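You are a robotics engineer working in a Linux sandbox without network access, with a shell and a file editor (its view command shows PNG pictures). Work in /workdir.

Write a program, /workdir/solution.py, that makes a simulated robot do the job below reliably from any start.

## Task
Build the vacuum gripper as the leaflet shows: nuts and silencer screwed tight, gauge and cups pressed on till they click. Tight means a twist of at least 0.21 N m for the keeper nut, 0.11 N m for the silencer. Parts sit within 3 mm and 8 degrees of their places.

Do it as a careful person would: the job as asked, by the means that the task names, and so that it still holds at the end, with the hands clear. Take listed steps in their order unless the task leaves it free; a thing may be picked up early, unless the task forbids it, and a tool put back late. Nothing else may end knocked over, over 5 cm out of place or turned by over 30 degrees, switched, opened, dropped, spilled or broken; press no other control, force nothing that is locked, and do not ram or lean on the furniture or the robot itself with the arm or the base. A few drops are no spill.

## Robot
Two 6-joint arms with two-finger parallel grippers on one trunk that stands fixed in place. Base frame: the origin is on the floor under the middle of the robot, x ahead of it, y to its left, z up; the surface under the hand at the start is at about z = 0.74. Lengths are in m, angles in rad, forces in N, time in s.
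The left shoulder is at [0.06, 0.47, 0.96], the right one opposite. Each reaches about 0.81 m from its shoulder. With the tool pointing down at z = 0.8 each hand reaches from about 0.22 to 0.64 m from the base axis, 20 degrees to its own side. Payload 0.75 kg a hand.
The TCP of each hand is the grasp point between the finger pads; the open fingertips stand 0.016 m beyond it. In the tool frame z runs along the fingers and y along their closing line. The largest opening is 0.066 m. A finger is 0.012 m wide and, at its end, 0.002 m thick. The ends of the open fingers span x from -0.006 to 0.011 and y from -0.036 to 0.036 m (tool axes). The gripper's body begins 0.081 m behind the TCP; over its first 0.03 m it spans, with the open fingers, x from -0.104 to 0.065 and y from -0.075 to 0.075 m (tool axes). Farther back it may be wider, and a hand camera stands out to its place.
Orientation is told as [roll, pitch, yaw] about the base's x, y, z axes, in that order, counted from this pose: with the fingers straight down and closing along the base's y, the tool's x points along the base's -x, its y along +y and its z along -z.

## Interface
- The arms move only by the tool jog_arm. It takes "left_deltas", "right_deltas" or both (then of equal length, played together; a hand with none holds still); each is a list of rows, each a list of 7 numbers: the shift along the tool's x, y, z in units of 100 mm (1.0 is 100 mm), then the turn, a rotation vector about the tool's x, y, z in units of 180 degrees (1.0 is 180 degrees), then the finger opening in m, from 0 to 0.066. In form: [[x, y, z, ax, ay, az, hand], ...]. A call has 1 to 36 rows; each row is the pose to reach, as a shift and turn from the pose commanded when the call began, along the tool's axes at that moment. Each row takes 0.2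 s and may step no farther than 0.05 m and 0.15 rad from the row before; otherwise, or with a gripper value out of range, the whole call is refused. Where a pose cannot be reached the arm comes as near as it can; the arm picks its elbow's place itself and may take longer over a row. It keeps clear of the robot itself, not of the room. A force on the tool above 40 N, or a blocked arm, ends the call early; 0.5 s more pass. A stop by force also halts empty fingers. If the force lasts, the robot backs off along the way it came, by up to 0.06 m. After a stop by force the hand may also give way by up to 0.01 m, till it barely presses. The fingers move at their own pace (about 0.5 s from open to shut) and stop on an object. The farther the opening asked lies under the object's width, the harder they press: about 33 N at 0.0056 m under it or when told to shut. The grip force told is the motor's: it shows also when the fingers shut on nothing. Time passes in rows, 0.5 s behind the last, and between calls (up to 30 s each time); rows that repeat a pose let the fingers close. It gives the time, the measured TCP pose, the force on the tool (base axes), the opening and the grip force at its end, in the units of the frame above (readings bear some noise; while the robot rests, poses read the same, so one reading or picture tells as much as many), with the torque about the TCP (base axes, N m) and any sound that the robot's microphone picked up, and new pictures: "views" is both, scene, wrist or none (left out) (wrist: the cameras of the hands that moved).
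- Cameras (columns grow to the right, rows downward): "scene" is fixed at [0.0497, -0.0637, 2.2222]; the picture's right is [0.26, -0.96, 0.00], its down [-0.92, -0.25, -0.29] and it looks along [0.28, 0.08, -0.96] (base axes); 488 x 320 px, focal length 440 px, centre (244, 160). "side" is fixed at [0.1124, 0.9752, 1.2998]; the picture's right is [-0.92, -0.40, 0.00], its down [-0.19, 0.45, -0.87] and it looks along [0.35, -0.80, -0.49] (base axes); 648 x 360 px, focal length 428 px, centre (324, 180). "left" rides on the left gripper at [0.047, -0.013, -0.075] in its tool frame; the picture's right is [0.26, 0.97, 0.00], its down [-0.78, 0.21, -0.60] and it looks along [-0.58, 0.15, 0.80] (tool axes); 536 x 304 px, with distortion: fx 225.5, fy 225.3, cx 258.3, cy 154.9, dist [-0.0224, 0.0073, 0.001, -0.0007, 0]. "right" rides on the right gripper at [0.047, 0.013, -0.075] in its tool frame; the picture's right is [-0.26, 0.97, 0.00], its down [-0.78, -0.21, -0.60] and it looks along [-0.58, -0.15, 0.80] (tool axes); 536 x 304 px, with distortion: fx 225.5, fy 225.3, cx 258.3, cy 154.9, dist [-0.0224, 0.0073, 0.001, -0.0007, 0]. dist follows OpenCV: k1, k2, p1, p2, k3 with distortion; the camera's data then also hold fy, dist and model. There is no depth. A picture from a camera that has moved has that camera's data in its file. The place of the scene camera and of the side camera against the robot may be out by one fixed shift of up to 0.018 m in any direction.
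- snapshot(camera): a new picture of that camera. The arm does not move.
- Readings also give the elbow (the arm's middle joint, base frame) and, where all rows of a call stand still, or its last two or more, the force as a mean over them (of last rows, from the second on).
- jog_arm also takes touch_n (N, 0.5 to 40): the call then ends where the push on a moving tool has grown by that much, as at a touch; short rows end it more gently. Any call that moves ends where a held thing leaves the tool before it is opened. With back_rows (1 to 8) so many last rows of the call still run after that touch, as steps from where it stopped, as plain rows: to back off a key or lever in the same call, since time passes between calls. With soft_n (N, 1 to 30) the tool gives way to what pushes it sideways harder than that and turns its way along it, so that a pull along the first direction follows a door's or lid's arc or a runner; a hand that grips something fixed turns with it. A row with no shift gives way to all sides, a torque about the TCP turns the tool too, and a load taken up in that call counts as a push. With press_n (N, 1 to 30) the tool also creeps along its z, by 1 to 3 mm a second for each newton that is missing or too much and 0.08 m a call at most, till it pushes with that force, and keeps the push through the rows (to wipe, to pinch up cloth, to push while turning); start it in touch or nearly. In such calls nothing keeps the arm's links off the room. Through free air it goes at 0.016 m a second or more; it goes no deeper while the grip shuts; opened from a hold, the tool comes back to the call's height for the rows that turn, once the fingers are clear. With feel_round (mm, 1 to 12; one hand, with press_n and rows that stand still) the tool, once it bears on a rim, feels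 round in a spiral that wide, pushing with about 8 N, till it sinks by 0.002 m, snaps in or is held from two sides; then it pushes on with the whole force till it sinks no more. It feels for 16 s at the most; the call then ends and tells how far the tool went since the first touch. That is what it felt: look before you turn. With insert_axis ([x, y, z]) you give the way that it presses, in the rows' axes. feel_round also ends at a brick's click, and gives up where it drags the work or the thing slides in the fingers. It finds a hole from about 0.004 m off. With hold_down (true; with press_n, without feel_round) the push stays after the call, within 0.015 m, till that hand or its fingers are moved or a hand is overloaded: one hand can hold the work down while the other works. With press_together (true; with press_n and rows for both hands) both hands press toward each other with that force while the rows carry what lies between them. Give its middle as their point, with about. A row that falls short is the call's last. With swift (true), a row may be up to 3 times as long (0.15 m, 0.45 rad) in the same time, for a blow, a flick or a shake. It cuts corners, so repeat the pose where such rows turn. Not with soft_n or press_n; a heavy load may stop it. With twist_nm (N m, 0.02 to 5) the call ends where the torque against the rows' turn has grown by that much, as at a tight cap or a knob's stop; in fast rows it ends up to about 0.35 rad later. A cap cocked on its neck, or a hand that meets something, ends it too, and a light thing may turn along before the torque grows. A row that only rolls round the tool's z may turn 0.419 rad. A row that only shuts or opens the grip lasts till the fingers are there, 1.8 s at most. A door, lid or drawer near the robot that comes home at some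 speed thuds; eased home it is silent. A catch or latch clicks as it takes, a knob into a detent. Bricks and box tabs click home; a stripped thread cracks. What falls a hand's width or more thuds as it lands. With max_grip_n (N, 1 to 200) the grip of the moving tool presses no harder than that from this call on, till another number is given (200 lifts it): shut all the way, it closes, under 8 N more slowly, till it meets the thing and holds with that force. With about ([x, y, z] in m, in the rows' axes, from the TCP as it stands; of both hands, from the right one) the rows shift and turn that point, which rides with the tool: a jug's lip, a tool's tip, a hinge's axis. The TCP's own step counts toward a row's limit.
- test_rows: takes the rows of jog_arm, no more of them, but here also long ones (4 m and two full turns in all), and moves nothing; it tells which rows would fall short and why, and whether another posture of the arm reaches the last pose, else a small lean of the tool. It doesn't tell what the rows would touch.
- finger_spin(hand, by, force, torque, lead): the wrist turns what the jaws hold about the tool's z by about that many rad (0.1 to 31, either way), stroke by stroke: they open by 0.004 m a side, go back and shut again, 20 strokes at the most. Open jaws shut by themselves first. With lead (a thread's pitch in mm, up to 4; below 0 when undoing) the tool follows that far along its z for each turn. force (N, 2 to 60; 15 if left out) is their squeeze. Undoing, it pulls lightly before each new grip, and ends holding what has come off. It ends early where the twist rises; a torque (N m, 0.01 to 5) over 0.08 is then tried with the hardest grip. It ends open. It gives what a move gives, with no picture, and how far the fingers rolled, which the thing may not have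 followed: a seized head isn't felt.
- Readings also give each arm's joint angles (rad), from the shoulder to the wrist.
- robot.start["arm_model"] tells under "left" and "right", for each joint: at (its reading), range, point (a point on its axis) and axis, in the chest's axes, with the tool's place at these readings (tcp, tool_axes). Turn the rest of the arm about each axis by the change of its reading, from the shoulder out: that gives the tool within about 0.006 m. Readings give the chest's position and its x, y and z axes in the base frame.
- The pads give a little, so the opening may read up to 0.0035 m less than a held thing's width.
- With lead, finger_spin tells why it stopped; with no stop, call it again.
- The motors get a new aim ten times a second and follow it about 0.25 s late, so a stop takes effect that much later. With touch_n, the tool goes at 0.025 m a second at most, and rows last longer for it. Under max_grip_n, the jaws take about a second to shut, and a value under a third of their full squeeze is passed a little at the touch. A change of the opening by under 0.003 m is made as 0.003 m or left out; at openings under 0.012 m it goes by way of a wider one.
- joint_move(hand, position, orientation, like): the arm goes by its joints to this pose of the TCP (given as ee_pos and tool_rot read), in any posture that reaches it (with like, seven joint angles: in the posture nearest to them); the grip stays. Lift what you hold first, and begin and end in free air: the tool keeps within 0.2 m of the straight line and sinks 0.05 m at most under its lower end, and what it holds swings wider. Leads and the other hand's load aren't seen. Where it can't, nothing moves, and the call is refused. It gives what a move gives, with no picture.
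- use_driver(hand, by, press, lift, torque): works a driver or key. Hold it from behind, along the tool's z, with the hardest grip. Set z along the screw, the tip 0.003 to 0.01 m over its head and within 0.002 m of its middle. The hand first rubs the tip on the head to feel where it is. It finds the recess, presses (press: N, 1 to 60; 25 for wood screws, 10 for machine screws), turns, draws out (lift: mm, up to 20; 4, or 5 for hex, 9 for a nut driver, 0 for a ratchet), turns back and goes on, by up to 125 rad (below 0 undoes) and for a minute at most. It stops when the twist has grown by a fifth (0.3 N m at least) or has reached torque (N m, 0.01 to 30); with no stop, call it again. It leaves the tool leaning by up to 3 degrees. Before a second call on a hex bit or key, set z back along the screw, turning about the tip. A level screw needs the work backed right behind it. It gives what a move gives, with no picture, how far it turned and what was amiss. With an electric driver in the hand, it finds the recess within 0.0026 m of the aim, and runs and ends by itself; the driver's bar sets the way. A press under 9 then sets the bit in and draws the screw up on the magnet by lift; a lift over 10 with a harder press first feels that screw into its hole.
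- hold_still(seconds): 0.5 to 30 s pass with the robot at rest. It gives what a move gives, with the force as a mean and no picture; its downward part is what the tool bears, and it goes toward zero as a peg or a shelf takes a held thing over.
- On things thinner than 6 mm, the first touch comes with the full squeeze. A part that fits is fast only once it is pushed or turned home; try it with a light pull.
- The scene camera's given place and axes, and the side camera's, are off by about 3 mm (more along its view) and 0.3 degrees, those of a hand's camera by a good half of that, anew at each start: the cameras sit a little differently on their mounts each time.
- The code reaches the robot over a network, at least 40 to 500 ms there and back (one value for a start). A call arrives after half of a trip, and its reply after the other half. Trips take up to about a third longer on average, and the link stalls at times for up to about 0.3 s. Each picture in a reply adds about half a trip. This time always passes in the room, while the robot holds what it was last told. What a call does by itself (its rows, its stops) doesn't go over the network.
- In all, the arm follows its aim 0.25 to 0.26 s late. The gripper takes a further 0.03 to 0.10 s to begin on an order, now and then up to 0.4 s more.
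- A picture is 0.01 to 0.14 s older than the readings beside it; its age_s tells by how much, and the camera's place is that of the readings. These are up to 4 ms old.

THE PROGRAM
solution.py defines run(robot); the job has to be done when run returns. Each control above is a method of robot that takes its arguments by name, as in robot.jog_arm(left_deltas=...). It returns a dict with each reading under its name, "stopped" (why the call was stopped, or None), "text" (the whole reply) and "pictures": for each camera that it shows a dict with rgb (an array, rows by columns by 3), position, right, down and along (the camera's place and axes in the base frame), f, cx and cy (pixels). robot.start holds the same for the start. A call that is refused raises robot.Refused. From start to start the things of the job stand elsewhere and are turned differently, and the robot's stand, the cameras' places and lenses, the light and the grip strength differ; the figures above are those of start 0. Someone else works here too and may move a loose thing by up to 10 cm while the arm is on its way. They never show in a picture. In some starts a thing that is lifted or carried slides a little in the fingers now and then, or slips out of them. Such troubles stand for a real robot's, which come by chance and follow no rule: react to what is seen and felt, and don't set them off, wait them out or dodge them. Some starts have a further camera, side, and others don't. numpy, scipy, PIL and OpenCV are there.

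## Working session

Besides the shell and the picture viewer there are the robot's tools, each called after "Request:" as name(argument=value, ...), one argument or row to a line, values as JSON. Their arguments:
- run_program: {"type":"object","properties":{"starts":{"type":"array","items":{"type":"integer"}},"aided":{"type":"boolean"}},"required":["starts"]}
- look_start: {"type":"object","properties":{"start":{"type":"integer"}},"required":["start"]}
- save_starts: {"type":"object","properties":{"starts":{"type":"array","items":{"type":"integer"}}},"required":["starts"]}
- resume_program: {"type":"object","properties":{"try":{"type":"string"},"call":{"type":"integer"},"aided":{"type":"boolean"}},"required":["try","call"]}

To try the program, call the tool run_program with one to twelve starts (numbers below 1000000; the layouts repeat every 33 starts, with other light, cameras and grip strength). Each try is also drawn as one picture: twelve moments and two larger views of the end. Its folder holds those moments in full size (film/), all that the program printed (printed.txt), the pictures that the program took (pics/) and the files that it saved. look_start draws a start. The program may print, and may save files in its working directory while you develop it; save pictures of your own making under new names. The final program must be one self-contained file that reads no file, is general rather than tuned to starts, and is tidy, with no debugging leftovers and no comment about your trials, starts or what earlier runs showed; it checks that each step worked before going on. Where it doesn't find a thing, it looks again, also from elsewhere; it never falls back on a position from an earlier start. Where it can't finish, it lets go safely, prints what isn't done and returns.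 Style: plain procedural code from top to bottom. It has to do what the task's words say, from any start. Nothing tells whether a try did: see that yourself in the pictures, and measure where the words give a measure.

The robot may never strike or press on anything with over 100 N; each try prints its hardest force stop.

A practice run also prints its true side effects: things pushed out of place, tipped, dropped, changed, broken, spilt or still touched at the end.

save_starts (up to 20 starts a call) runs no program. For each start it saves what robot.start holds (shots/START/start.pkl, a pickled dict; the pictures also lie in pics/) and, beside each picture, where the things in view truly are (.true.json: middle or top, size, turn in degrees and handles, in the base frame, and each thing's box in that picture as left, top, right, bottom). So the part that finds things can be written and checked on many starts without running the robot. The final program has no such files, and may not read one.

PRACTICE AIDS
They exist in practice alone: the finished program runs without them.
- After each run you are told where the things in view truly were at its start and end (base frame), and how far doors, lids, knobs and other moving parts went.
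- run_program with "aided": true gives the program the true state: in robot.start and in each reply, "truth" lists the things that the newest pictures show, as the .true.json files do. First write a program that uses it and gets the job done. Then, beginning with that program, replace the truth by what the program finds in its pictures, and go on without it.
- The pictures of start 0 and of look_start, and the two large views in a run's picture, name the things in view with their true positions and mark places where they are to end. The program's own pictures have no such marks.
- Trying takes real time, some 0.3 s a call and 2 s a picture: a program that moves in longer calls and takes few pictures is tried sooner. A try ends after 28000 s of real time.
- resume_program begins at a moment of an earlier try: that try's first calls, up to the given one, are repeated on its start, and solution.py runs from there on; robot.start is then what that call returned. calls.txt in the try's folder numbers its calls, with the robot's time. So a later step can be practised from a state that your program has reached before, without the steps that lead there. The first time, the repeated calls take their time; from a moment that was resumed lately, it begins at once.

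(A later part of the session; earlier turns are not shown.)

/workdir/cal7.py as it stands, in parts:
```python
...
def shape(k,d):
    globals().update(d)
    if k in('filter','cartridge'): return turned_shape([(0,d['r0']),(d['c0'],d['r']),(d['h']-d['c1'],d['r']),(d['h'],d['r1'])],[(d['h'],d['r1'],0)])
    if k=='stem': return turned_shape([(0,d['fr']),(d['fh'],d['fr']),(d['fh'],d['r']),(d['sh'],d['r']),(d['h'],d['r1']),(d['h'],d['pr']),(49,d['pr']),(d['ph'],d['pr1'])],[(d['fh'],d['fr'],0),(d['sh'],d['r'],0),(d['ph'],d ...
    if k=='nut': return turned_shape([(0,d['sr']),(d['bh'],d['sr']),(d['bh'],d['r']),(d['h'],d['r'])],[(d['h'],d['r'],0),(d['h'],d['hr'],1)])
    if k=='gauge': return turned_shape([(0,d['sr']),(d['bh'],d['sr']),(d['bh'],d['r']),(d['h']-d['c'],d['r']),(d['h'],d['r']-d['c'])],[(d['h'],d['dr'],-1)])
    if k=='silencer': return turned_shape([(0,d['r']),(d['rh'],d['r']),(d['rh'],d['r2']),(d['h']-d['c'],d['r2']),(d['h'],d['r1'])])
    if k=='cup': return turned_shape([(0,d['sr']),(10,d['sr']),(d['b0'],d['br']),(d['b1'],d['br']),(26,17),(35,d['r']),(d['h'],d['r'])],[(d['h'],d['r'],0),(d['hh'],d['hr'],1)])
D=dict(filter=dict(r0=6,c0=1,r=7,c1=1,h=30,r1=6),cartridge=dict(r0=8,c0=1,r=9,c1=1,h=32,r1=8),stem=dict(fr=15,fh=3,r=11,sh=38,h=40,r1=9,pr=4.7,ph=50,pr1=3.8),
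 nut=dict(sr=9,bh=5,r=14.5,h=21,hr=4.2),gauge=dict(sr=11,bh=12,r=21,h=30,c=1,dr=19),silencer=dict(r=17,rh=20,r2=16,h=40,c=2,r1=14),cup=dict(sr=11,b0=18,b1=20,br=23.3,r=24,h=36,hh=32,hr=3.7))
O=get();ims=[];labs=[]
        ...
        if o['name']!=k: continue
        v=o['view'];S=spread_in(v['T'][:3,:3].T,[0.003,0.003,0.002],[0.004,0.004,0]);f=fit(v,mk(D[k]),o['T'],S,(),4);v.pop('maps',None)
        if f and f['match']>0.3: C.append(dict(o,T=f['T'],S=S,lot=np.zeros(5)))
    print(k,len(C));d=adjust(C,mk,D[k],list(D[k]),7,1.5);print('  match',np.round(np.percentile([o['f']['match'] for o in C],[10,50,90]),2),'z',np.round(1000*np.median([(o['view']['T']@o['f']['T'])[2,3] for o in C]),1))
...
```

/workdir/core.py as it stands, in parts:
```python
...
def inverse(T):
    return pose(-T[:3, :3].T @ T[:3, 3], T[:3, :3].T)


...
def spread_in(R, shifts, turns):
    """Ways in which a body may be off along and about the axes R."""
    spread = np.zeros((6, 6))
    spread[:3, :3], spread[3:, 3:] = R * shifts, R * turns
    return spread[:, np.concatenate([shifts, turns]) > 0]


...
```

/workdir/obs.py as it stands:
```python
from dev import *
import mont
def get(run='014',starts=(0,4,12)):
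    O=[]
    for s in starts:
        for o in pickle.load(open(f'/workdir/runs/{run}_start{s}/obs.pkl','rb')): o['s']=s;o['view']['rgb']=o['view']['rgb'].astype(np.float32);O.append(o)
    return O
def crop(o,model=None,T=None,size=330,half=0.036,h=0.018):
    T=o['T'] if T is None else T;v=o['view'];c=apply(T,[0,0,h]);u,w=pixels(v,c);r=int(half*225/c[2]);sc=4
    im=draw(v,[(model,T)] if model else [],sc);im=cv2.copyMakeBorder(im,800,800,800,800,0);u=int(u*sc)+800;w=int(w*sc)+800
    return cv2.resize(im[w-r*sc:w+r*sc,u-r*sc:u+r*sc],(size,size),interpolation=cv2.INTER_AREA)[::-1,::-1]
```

View /workdir/v/a.png

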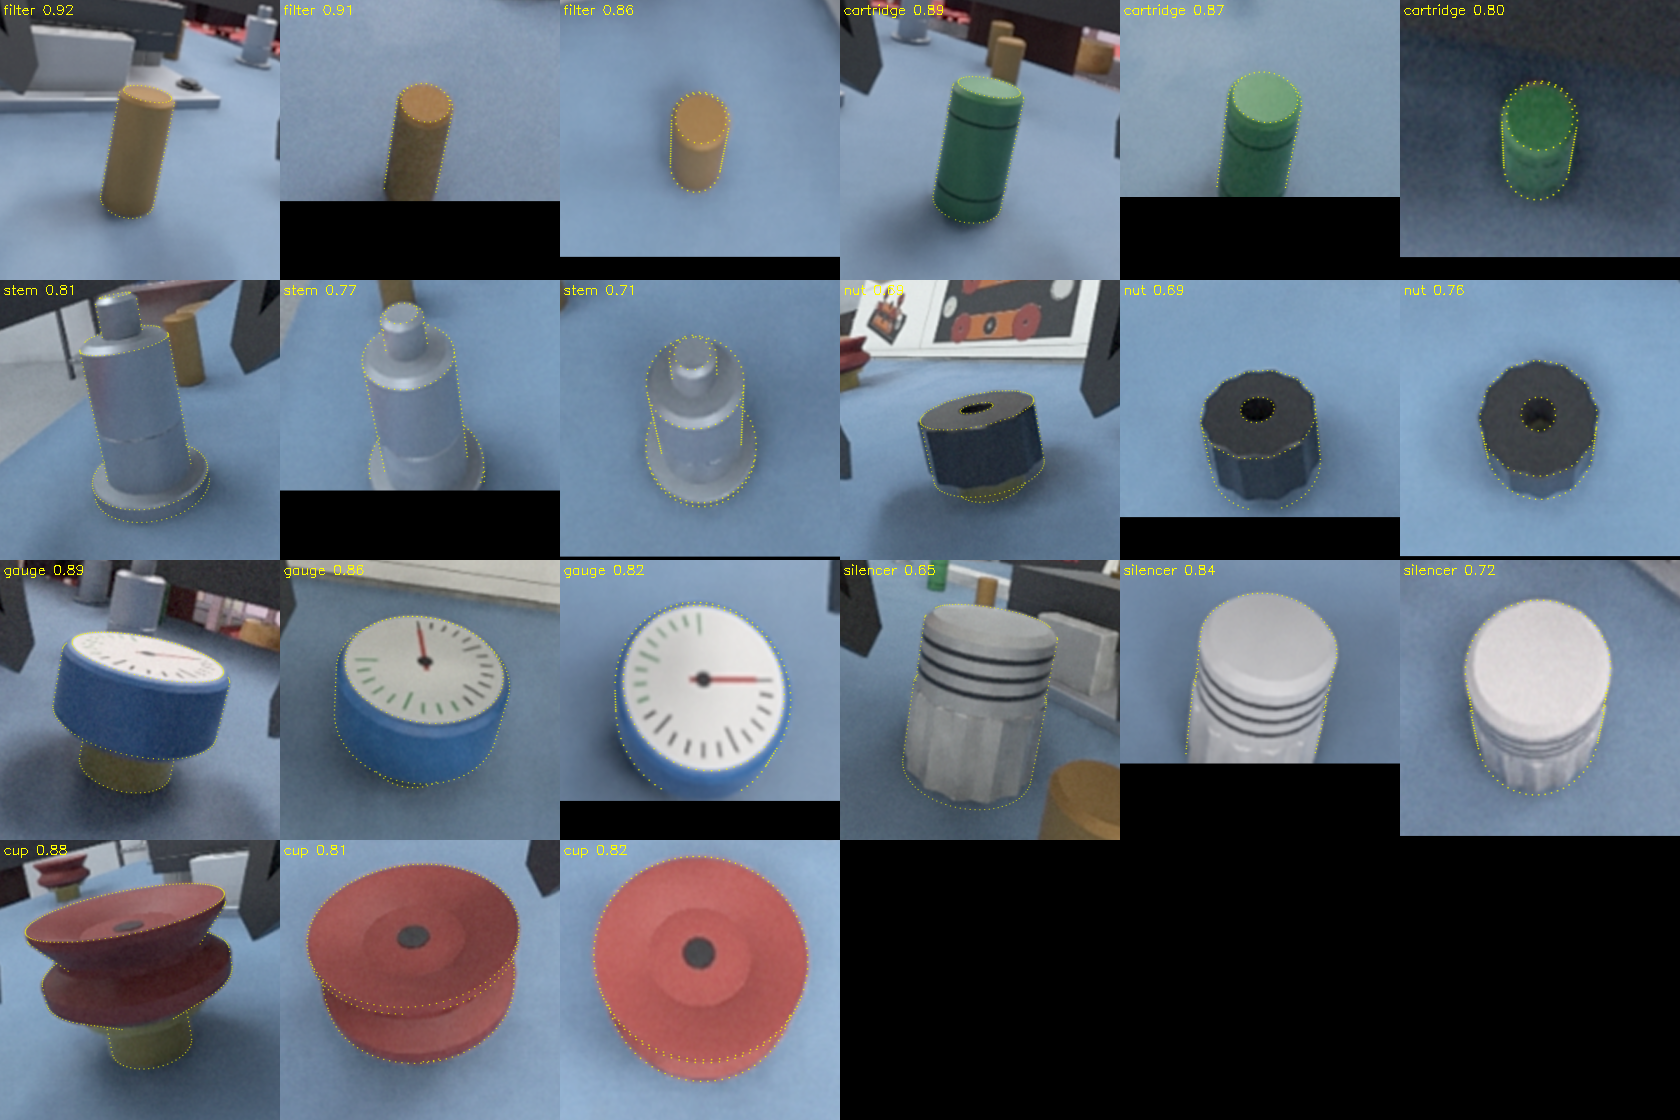

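```bash
cd /workdir && python - <<'E'
s=open('cal7.py').read()
s=s.replace("v=o['view'];S=spread_in(v['T'][:3,:3].T,[0.003,0.003,0.002],[0.004,0.004,0]);","v=o['view'];W=v['T']@o['T'];eye=v['T'][:3,3];top=W[:3,3]+UP*0.025;W[:3,3]=eye+(top-eye)*(eye[2]-TABLE-0.025)/(eye[2]-top[2])-UP*0.025;o['T']=inverse(v['T'])@W;S=spread_in(v['T'][:3,:3].T,[0.003,0.003,0.0008],[0.004,0.004,0]);")
s=s.replace("C.append(dict(o,T=f['T'],S=S,lot=np.zeros(5)))","W2=v['T']@f['T'];W2[2,3]=TABLE;C.append(dict(o,T=inverse(v['T'])@W2,S=S,lot=np.zeros(5)))")
s=s.replace("sr=9,bh=5,","sr=9,bh=7,").replace("gauge=dict(sr=11,bh=12,r=21,h=30,c=1,dr=19)","gauge=dict(sr=11,bh=12.7,r=19,h=27.5,c=1.8,dr=17.2)").replace("silencer=dict(r=17,rh=20,r2=16,h=40,c=2,r1=14)","silencer=dict(r=16.6,rh=20,r2=16.2,h=38,c=2,r1=14.3)").replace("sr=11,b0=18,b1=20,br=23.3,r=24,h=36,hh=32,hr=3.7","sr=10.3,b0=18.5,b1=21.5,br=23,r=24,h=36,hh=32,hr=3.7").replace("(35,d['r']),(d['h'],d['r'])],[(d['h'],d['r'],0),(d['hh'],d['hr'],1)]","(d['h']-1,d['r']),(d['h'],d['r'])],[(d['h'],d['r'],0)]").replace(",hh=32,hr=3.7","")
open('cal7.py','w').write(s)
E
time python cal7.py gauge nut silencer cup
```

```text
gauge 36Traceback (most recent call last):
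  File "/workdir/cal7.py", line 22, in <module>
    print(k,len(C));d=adjust(C,mk,D[k],list(D[k]),7,1.5);print('  match',np.round(np.percentile([o['f']['match'] for o in C],[10,50,90]),2),'z',np.round(1000*np.median([(o['view']['T']@o['f']['T'])[2,3] for o in C]),1))
                      ~~~~~~^^^^^^^^^^^^^^^^^^^^^^^^^^^^
  File "/workdir/bundle.py", line 37, in adjust
    r2=all_edges(v,m,B,steps)[0]
       ~~~~~~~~~^^^^^^^^^^^^^
  File "/workdir/bundle.py", line 10, in all_edges
    n=steps[len(out)] if steps else max(1,int(size/(2.5*max(B[2,3],0.07)/view['K'][0,0])))
      ~~~~~^^^^^^^^^^
IndexError: list index out of range

real	0m14.882s
user	0m13.279s
sys	0m1.503s
```

View /workdir/v/a.png

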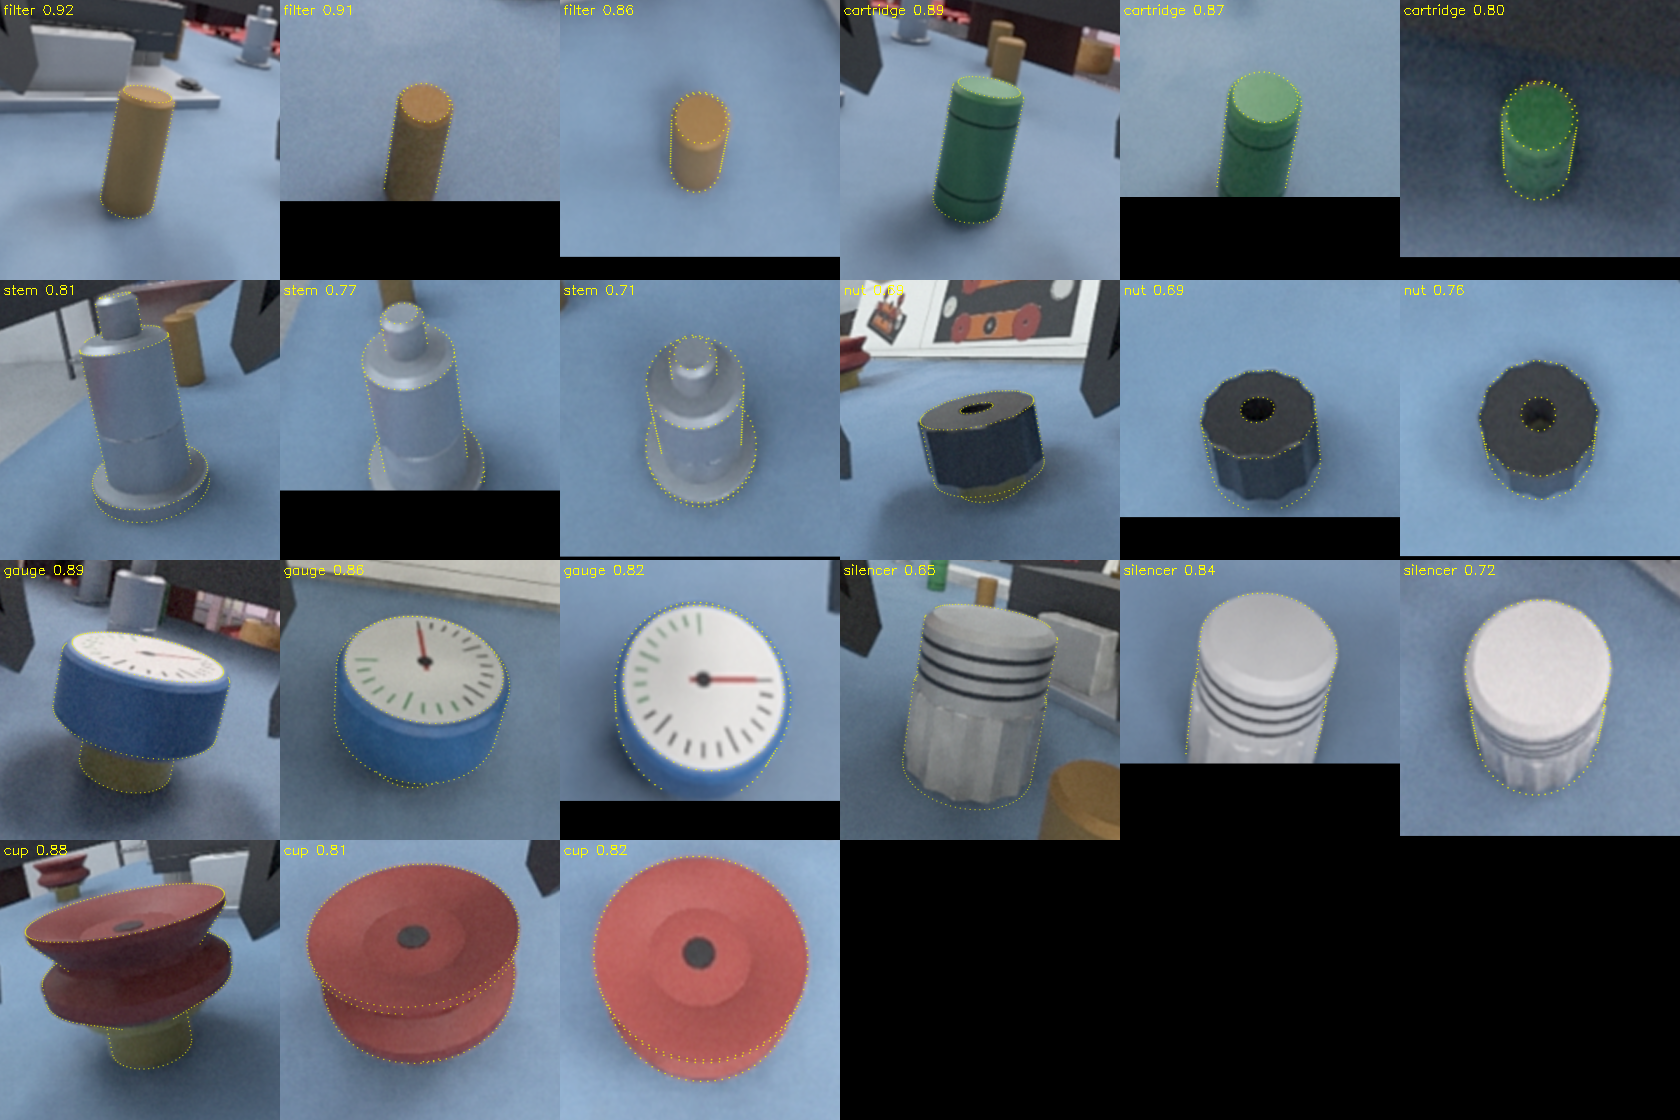

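```bash
cd /workdir; wc -l src/*.py *.py; cat src/a_base.py src/b_shapes.py
```

```text
   173 src/a_base.py
    78 src/b_shapes.py
   210 src/c_edges.py
   108 src/d_motion.py
    77 src/e_calibrate.py
   214 src/f_plan.py
   165 src/g_handle.py
     7 build.py
    50 bundle.py
    32 cal1.py
    17 cal2.py
    63 cal3.py
    48 cal4.py
    61 cal5.py
    17 cal6.py
    25 cal7.py
  1063 core.py
    52 dev.py
    88 dev1.py
    11 ds.py
    47 exp.py
    25 fake.py
    29 geo.py
    24 hooks.py
    35 kin.py
    18 mont.py
    11 obs.py
     7 peek.py
    19 plot.py
    29 solution.py
     8 up.py
    15 vis.py
    38 xlib.py
  2864 total
import math

import cv2
import numpy as np
from scipy.spatial.transform import Rotation

UP = np.array([0.0, 0.0, 1.0])
DOWN = np.diag([-1.0, 1.0, -1.0])
JOINTS = [0, 1, 3, 4, 5, 6]
TABLE = 0.74
OPEN = 0.066
STIFFNESS = np.array([100, 265, 235, 72, 72, 30])

world = {}


# ---------------------------------------------------------------- geometry

def unit(v):
    return v / (np.linalg.norm(v, axis=-1, keepdims=True) + 1e-12)


def turn(vector):
    return cv2.Rodrigues(np.asarray(vector, float))[0]


def turn_vector(R):
    return Rotation.from_matrix(R).as_rotvec()


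def about_y(a):
    c, s = math.cos(a), math.sin(a)
    return np.array([[c, 0, s], [0, 1, 0], [-s, 0, c]])


def about_z(a):
    c, s = math.cos(a), math.sin(a)
    return np.array([[c, -s, 0], [s, c, 0], [0, 0, 1]])


def pose(p, R=np.eye(3)):
    T = np.eye(4)
    T[:3, :3], T[:3, 3] = R, p
    return T


def inverse(T):
    return pose(-T[:3, :3].T @ T[:3, 3], T[:3, :3].T)


def apply(T, points):
    return np.asarray(points) @ T[:3, :3].T + T[:3, 3]


def shifted(T, d):
    return pose(T[:3, 3] + d, T[:3, :3])


def nudged(T, d, centre):
    """T shifted by d[:3] and turned by d[3:] about centre."""
    R = turn(d[3:])
    return pose(R @ (T[:3, 3] - centre) + centre + d[:3], R @ T[:3, :3])


def between(A, B, s):
    R = A[:3, :3] @ turn(s * turn_vector(A[:3, :3].T @ B[:3, :3]))
    return pose(A[:3, 3] + s * (B[:3, 3] - A[:3, 3]), R)


def apart(A, B):
    return np.linalg.norm(A[:3, 3] - B[:3, 3]), np.linalg.norm(turn_vector(A[:3, :3].T @ B[:3, :3]))


def wrap(a):
    return (a + math.pi) % (2 * math.pi) - math.pi


def hand_axes(heading, lean):
    """Fingers closing level and leaning by lean from straight down toward heading."""
    return about_z(heading) @ about_y(-lean) @ DOWN


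# -------------------------------------------------------------- kinematics

def make_arm(name, start):
    model = start["arm_model"][name]
    points = np.array(model["point"]) + np.round(start["chest position"], 3)
    at = np.array(model["at"])[JOINTS]
    sign = float(np.sign(model["axis"][0][2]))
    upper = (about_z(sign * at[0]) @ about_y(at[1])).T @ (points[3] - points[1])
    arm = {
        "name": name, "sign": sign, "side": float(np.sign(points[1][1])), "shoulder": points[1], "upper": upper * [1, 0, 1],
        "fore": np.linalg.norm(points[5] - points[3]),
        "tool": np.linalg.norm(np.array(model["tcp"]) - model["point"][5]),
        "range": np.array(model["range"])[JOINTS],
        "q": at, "way": np.zeros(6), "grip": OPEN, "opening": OPEN, "held": None,
        "offsets": np.zeros(6), "slot": slice(4, 16) if name == "left" else slice(16, 28),
    }
    arm["command"] = at - lag(at, arm["way"])
    picture = start["pictures"][name]
    arm["mount"] = arm["given mount"] = inverse(read_pose(arm, start)) @ camera_pose(picture)
    return arm


def read_pose(arm, reply):
    R = Rotation.from_euler("xyz", reply[arm["name"] + "_tool_rot"]).as_matrix() @ DOWN
    return pose(reply[arm["name"] + "_ee_pos"], R)


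def camera_pose(picture):
    axes = np.array([picture["right"], picture["down"], picture["along"]], float).T
    return pose(picture["position"], Rotation.from_matrix(axes).as_matrix())


def chain(arm, q):
    """The tool's pose and each joint's axis and a point on it."""
    s = arm["sign"]
    R0 = about_z(s * q[0])
    elbow = arm["shoulder"] + R0 @ about_y(q[1]) @ arm["upper"]
    R2 = R0 @ about_y(q[1] + q[2])
    wrist = elbow + arm["fore"] * R2[:, 2]
    R4 = R2 @ about_z(s * q[3]) @ about_y(q[4])
    R = R4 @ about_z(s * q[5])
    axes = np.array([s * UP, R0[:, 1], R0[:, 1], s * R2[:, 2], R4[:, 1], s * R[:, 2]])
    points = np.array([arm["shoulder"], arm["shoulder"], elbow, wrist, wrist, wrist])
    return pose(wrist + arm["tool"] * R[:, 2], R), axes, points


def forward(arm, q):
    return chain(arm, q)[0]


def jacobian(arm, q, point=None):
    T, axes, points = chain(arm, q)
    return np.vstack([np.cross(axes, (T[:3, 3] if point is None else point) - points).T, axes.T])


def solve(arm, T):
    """The joint angles (elbow up, wrist bent down) that give the tool's pose T, or None."""
    s = arm["sign"]
    x, y, z = T[:3, 3] - arm["tool"] * T[:3, 2] - arm["shoulder"]
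    a, b = math.hypot(arm["upper"][0], arm["upper"][2]), arm["fore"]
    crank = math.atan2(arm["upper"][0], arm["upper"][2])
    c = (x * x + y * y + z * z - a * a - b * b) / (2 * a * b)
    if abs(c) > 1:
        return None
    bend = math.acos(c)
    waist = math.atan2(y, x)
    shoulder = math.atan2(math.hypot(x, y), z) - math.atan2(b * math.sin(bend), a + b * c) - crank
    W = (about_z(waist) @ about_y(shoulder + bend + crank)).T @ T[:3, :3]
    return np.array([s * waist, shoulder, bend + crank, s * math.atan2(W[1, 2], W[0, 2]),
                     math.acos(min(1.0, max(-1.0, W[2, 2]))), s * math.atan2(W[2, 1], -W[2, 0])])


def hand_pose(arm):
    """Where the tool truly is: the joints' readings with their offsets."""
    return forward(arm, arm["q"] + arm["offsets"])


def friction(q):
    return np.array([0.0026, 0.005 + 0.58 * sag(q)[1], 0.0075, 0.0025, 0.0045, 0.0035])


def sag(q):
    tip = math.sin(q[1] + q[2]) * math.cos(q[4]) + math.cos(q[1] + q[2]) * math.sin(q[4]) * math.cos(q[3])
    return np.array([0, 0.02 * math.sin(q[1]) + 0.008 * math.cos(q[1]) + 0.01 * math.sin(q[1] + q[2]) + 0.002 * tip,
                     0.008 * math.sin(q[1] + q[2]), -0.007 * math.sin(q[1] + q[2]) * math.sin(q[4]) * math.sin(q[3]),
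                     0.007 * (math.cos(q[1] + q[2]) * math.sin(q[4]) + math.sin(q[1] + q[2]) * math.cos(q[4]) * math.cos(q[3])), 0])


def lag(q, way):
    """How far each joint rests from its command after last moving the way given."""
    return sag(q) - 0.9 * way * friction(q)
# ------------------------------------------------- shapes of the parts, in mm

def turned_shape(profile, marks=(), contrast=0):
    """A round body from its (height, radius) profile. Its outline shows as edges, and so do the circles marks,
    given as (height, radius, contrast); contrast is 1 where it is brighter outside, -1 where darker, 0 for either."""
    corners = np.array(profile, float).reshape(-1, 2) / 1000
    marks = {(z / 1000, r / 1000): sign for z, r, sign in marks}
    shape = {"square": False, "slices": np.zeros((0, 3)), "lines": [], "rings": [], "walls": []}
    if len(corners):
        z, r = corners.T
        heights = np.unique(np.concatenate([z, np.arange(z[0], z[-1], 0.001)]))
        radii = np.maximum(np.interp(heights - 1e-7, z, r), np.interp(heights + 1e-7, z, r))
        shape["slices"] = np.column_stack([heights, radii, radii])
        sides = np.diff(np.vstack([(z[0], 0), corners, (z[-1], 0)]), axis=0)
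        normals = unit(sides * [1, -1])
        for corner, below, above in zip(map(tuple, corners), normals, normals[1:]):
            if corner in marks or below[0] * above[1] > below[1] * above[0]:
                shape["rings"].append((*corner, marks.get(corner, contrast), below, above, corner in marks))
                marks.pop(corner, None)
        shape["walls"] = [(*a, *b, contrast) for a, b in zip(corners, corners[1:]) if b[0] - a[0] > 0.0035]
    shape["rings"] += [(*corner, sign, (0, 1), (0, 1), True) for corner, sign in marks.items()]
    return shape


def box_shape(half_x, half_y, low, high, contrast=None):
    """A box whose top outline shows as edges, unless contrast is None."""
    x, y, z = half_x / 1000, half_y / 1000, high / 1000
    heights = np.linspace(low, high, 6) / 1000
    lines = [((s * x, -y, z), (s * x, y, z), (s, 0, 0), contrast) for s in (-1, 1)]
    lines += [((-x, s * y, z), (x, s * y, z), (0, s, 0), contrast) for s in (-1, 1)]
    return {"square": True, "slices": np.array([(h, x, y) for h in heights]), "rings": [], "walls": [],
            "lines": [] if contrast is None else lines}


def at_mm(x, y, z=0.0):
    return pose(np.array([x, y, z]) / 1000)


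BLADE = np.array([(8, 0, 18), (-3, 0, 18), (8, 3, 18), (-3, 3, 18), (23, 2, -40), (24, 20, -40),
                  (-18, 0, -40), (-25, 0, -75), (24, 2, -66), (24, 30, -60), (-25, 30, -75)]) / 1000
KNUCKLE = np.array([(x, y, z) for y in (4, 42) for x, z in ((25, -47), (31, -52), (34, -60), (31, -70), (0, -75), (10, -50))]) / 1000

PLATE_TOP = 0.787
PORT = turned_shape([], [(0, 7.9, 1)])
STUD = turned_shape([(0, 4), (20, 4), (21, 3)], [(0, 4, -1), (21, 3, 0)], -1)
RING = turned_shape([(0, 12.5), (5.5, 12.5)], [(5.5, 12.5, -1), (5.5, 9.6, 1)])
NIPPLE = turned_shape([(9.5, 4.9), (12.5, 4.9)], [(12.5, 4.9, -1)], -1)
PORTS = [(x, y) for x in (40, -40) for y in (70, -70)]
PLATE = ([(box_shape(61.8, 144.9, -30, 0, 0), np.eye(4)), (RING, at_mm(0, -118)), (NIPPLE, at_mm(0, 118))]
         + [(STUD, at_mm(x, 0)) for x in (40, -40)] + [(PORT, at_mm(x, y)) for x, y in PORTS])

FILTER = turned_shape([(0, 6), (1, 7), (29, 7), (30, 6)], [(30, 6, 0)])
CARTRIDGE = turned_shape([(0, 8), (1, 9), (31, 9), (32, 8)], [(32, 8, 0)])
STEM = turned_shape([(0, 15), (3, 15), (3, 11), (38, 11), (38, 4.7), (49, 4.7), (50, 3.8)], [(3, 15, 0), (38, 11, 0), (50, 3.8, 0)])
NUT = turned_shape([(0, 8), (7.5, 8), (7.5, 14.5), (21, 14.5)], [(21, 14.5, 0), (21, 4.2, 0)])
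GAUGE = turned_shape([(0, 9), (14, 9), (14, 20), (30, 20)], [(30, 18, -1)])
SILENCER = turned_shape([(4, 16.6), (20, 16.6), (20, 16), (40, 16), (41.5, 14.4)], [(41.5, 14.4, -1)])
CUP = turned_shape([(0, 9), (12, 9), (22, 23.3), (28, 14), (36, 24)], [(36, 24, 0), (22, 23.3, 0)])
BAR = ([(box_shape(18, 90, 0, 10, 0), np.eye(4)), (turned_shape([], [(10, 4.65, 0)]), np.eye(4))]
       + [(turned_shape([], [(10, 12.3, 0)]), at_mm(0, y)) for y in (70, -70)])


def part_kind(name, model, steps, hold, width, seat, entry):
    """steps: (half length, radius, top) of the upright blocks that enclose it; hold: the height at which it is gripped;
    seat: the height of its foot over the plate when it is home; entry: how far above that it first meets its mate."""
    return {"name": name, "model": model if isinstance(model, list) else [(model, np.eye(4))], "steps": np.array(steps) / 1000,
            "height": steps[-1][2] / 1000, "hold": hold / 1000, "width": width / 1000, "seat": seat, "entry": entry / 1000}


KINDS = {kind["name"]: kind for kind in (
    part_kind("filter", FILTER, [(0, 7, 30)], 26, 14, -12, 12),
    part_kind("cartridge", CARTRIDGE, [(0, 9, 32)], 28, 18, -8, 13.5),
    part_kind("stem", STEM, [(0, 15, 3), (0, 11, 38), (0, 6, 50)], 29, 22, 0, 20),
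    part_kind("bar", BAR, [(75, 21, 10)], 10, 36, 3, 35),
    part_kind("nut", NUT, [(0, 15, 21)], 16, 29, 13, 8),
    part_kind("gauge", GAUGE, [(0, 21, 30)], 24, 40, 3, 10),
    part_kind("silencer", SILENCER, [(0, 17, 42)], 30, 33, 0, 26),
    part_kind("cup", CUP, [(0, 24, 36)], 25, 47, 38, 12))}
```

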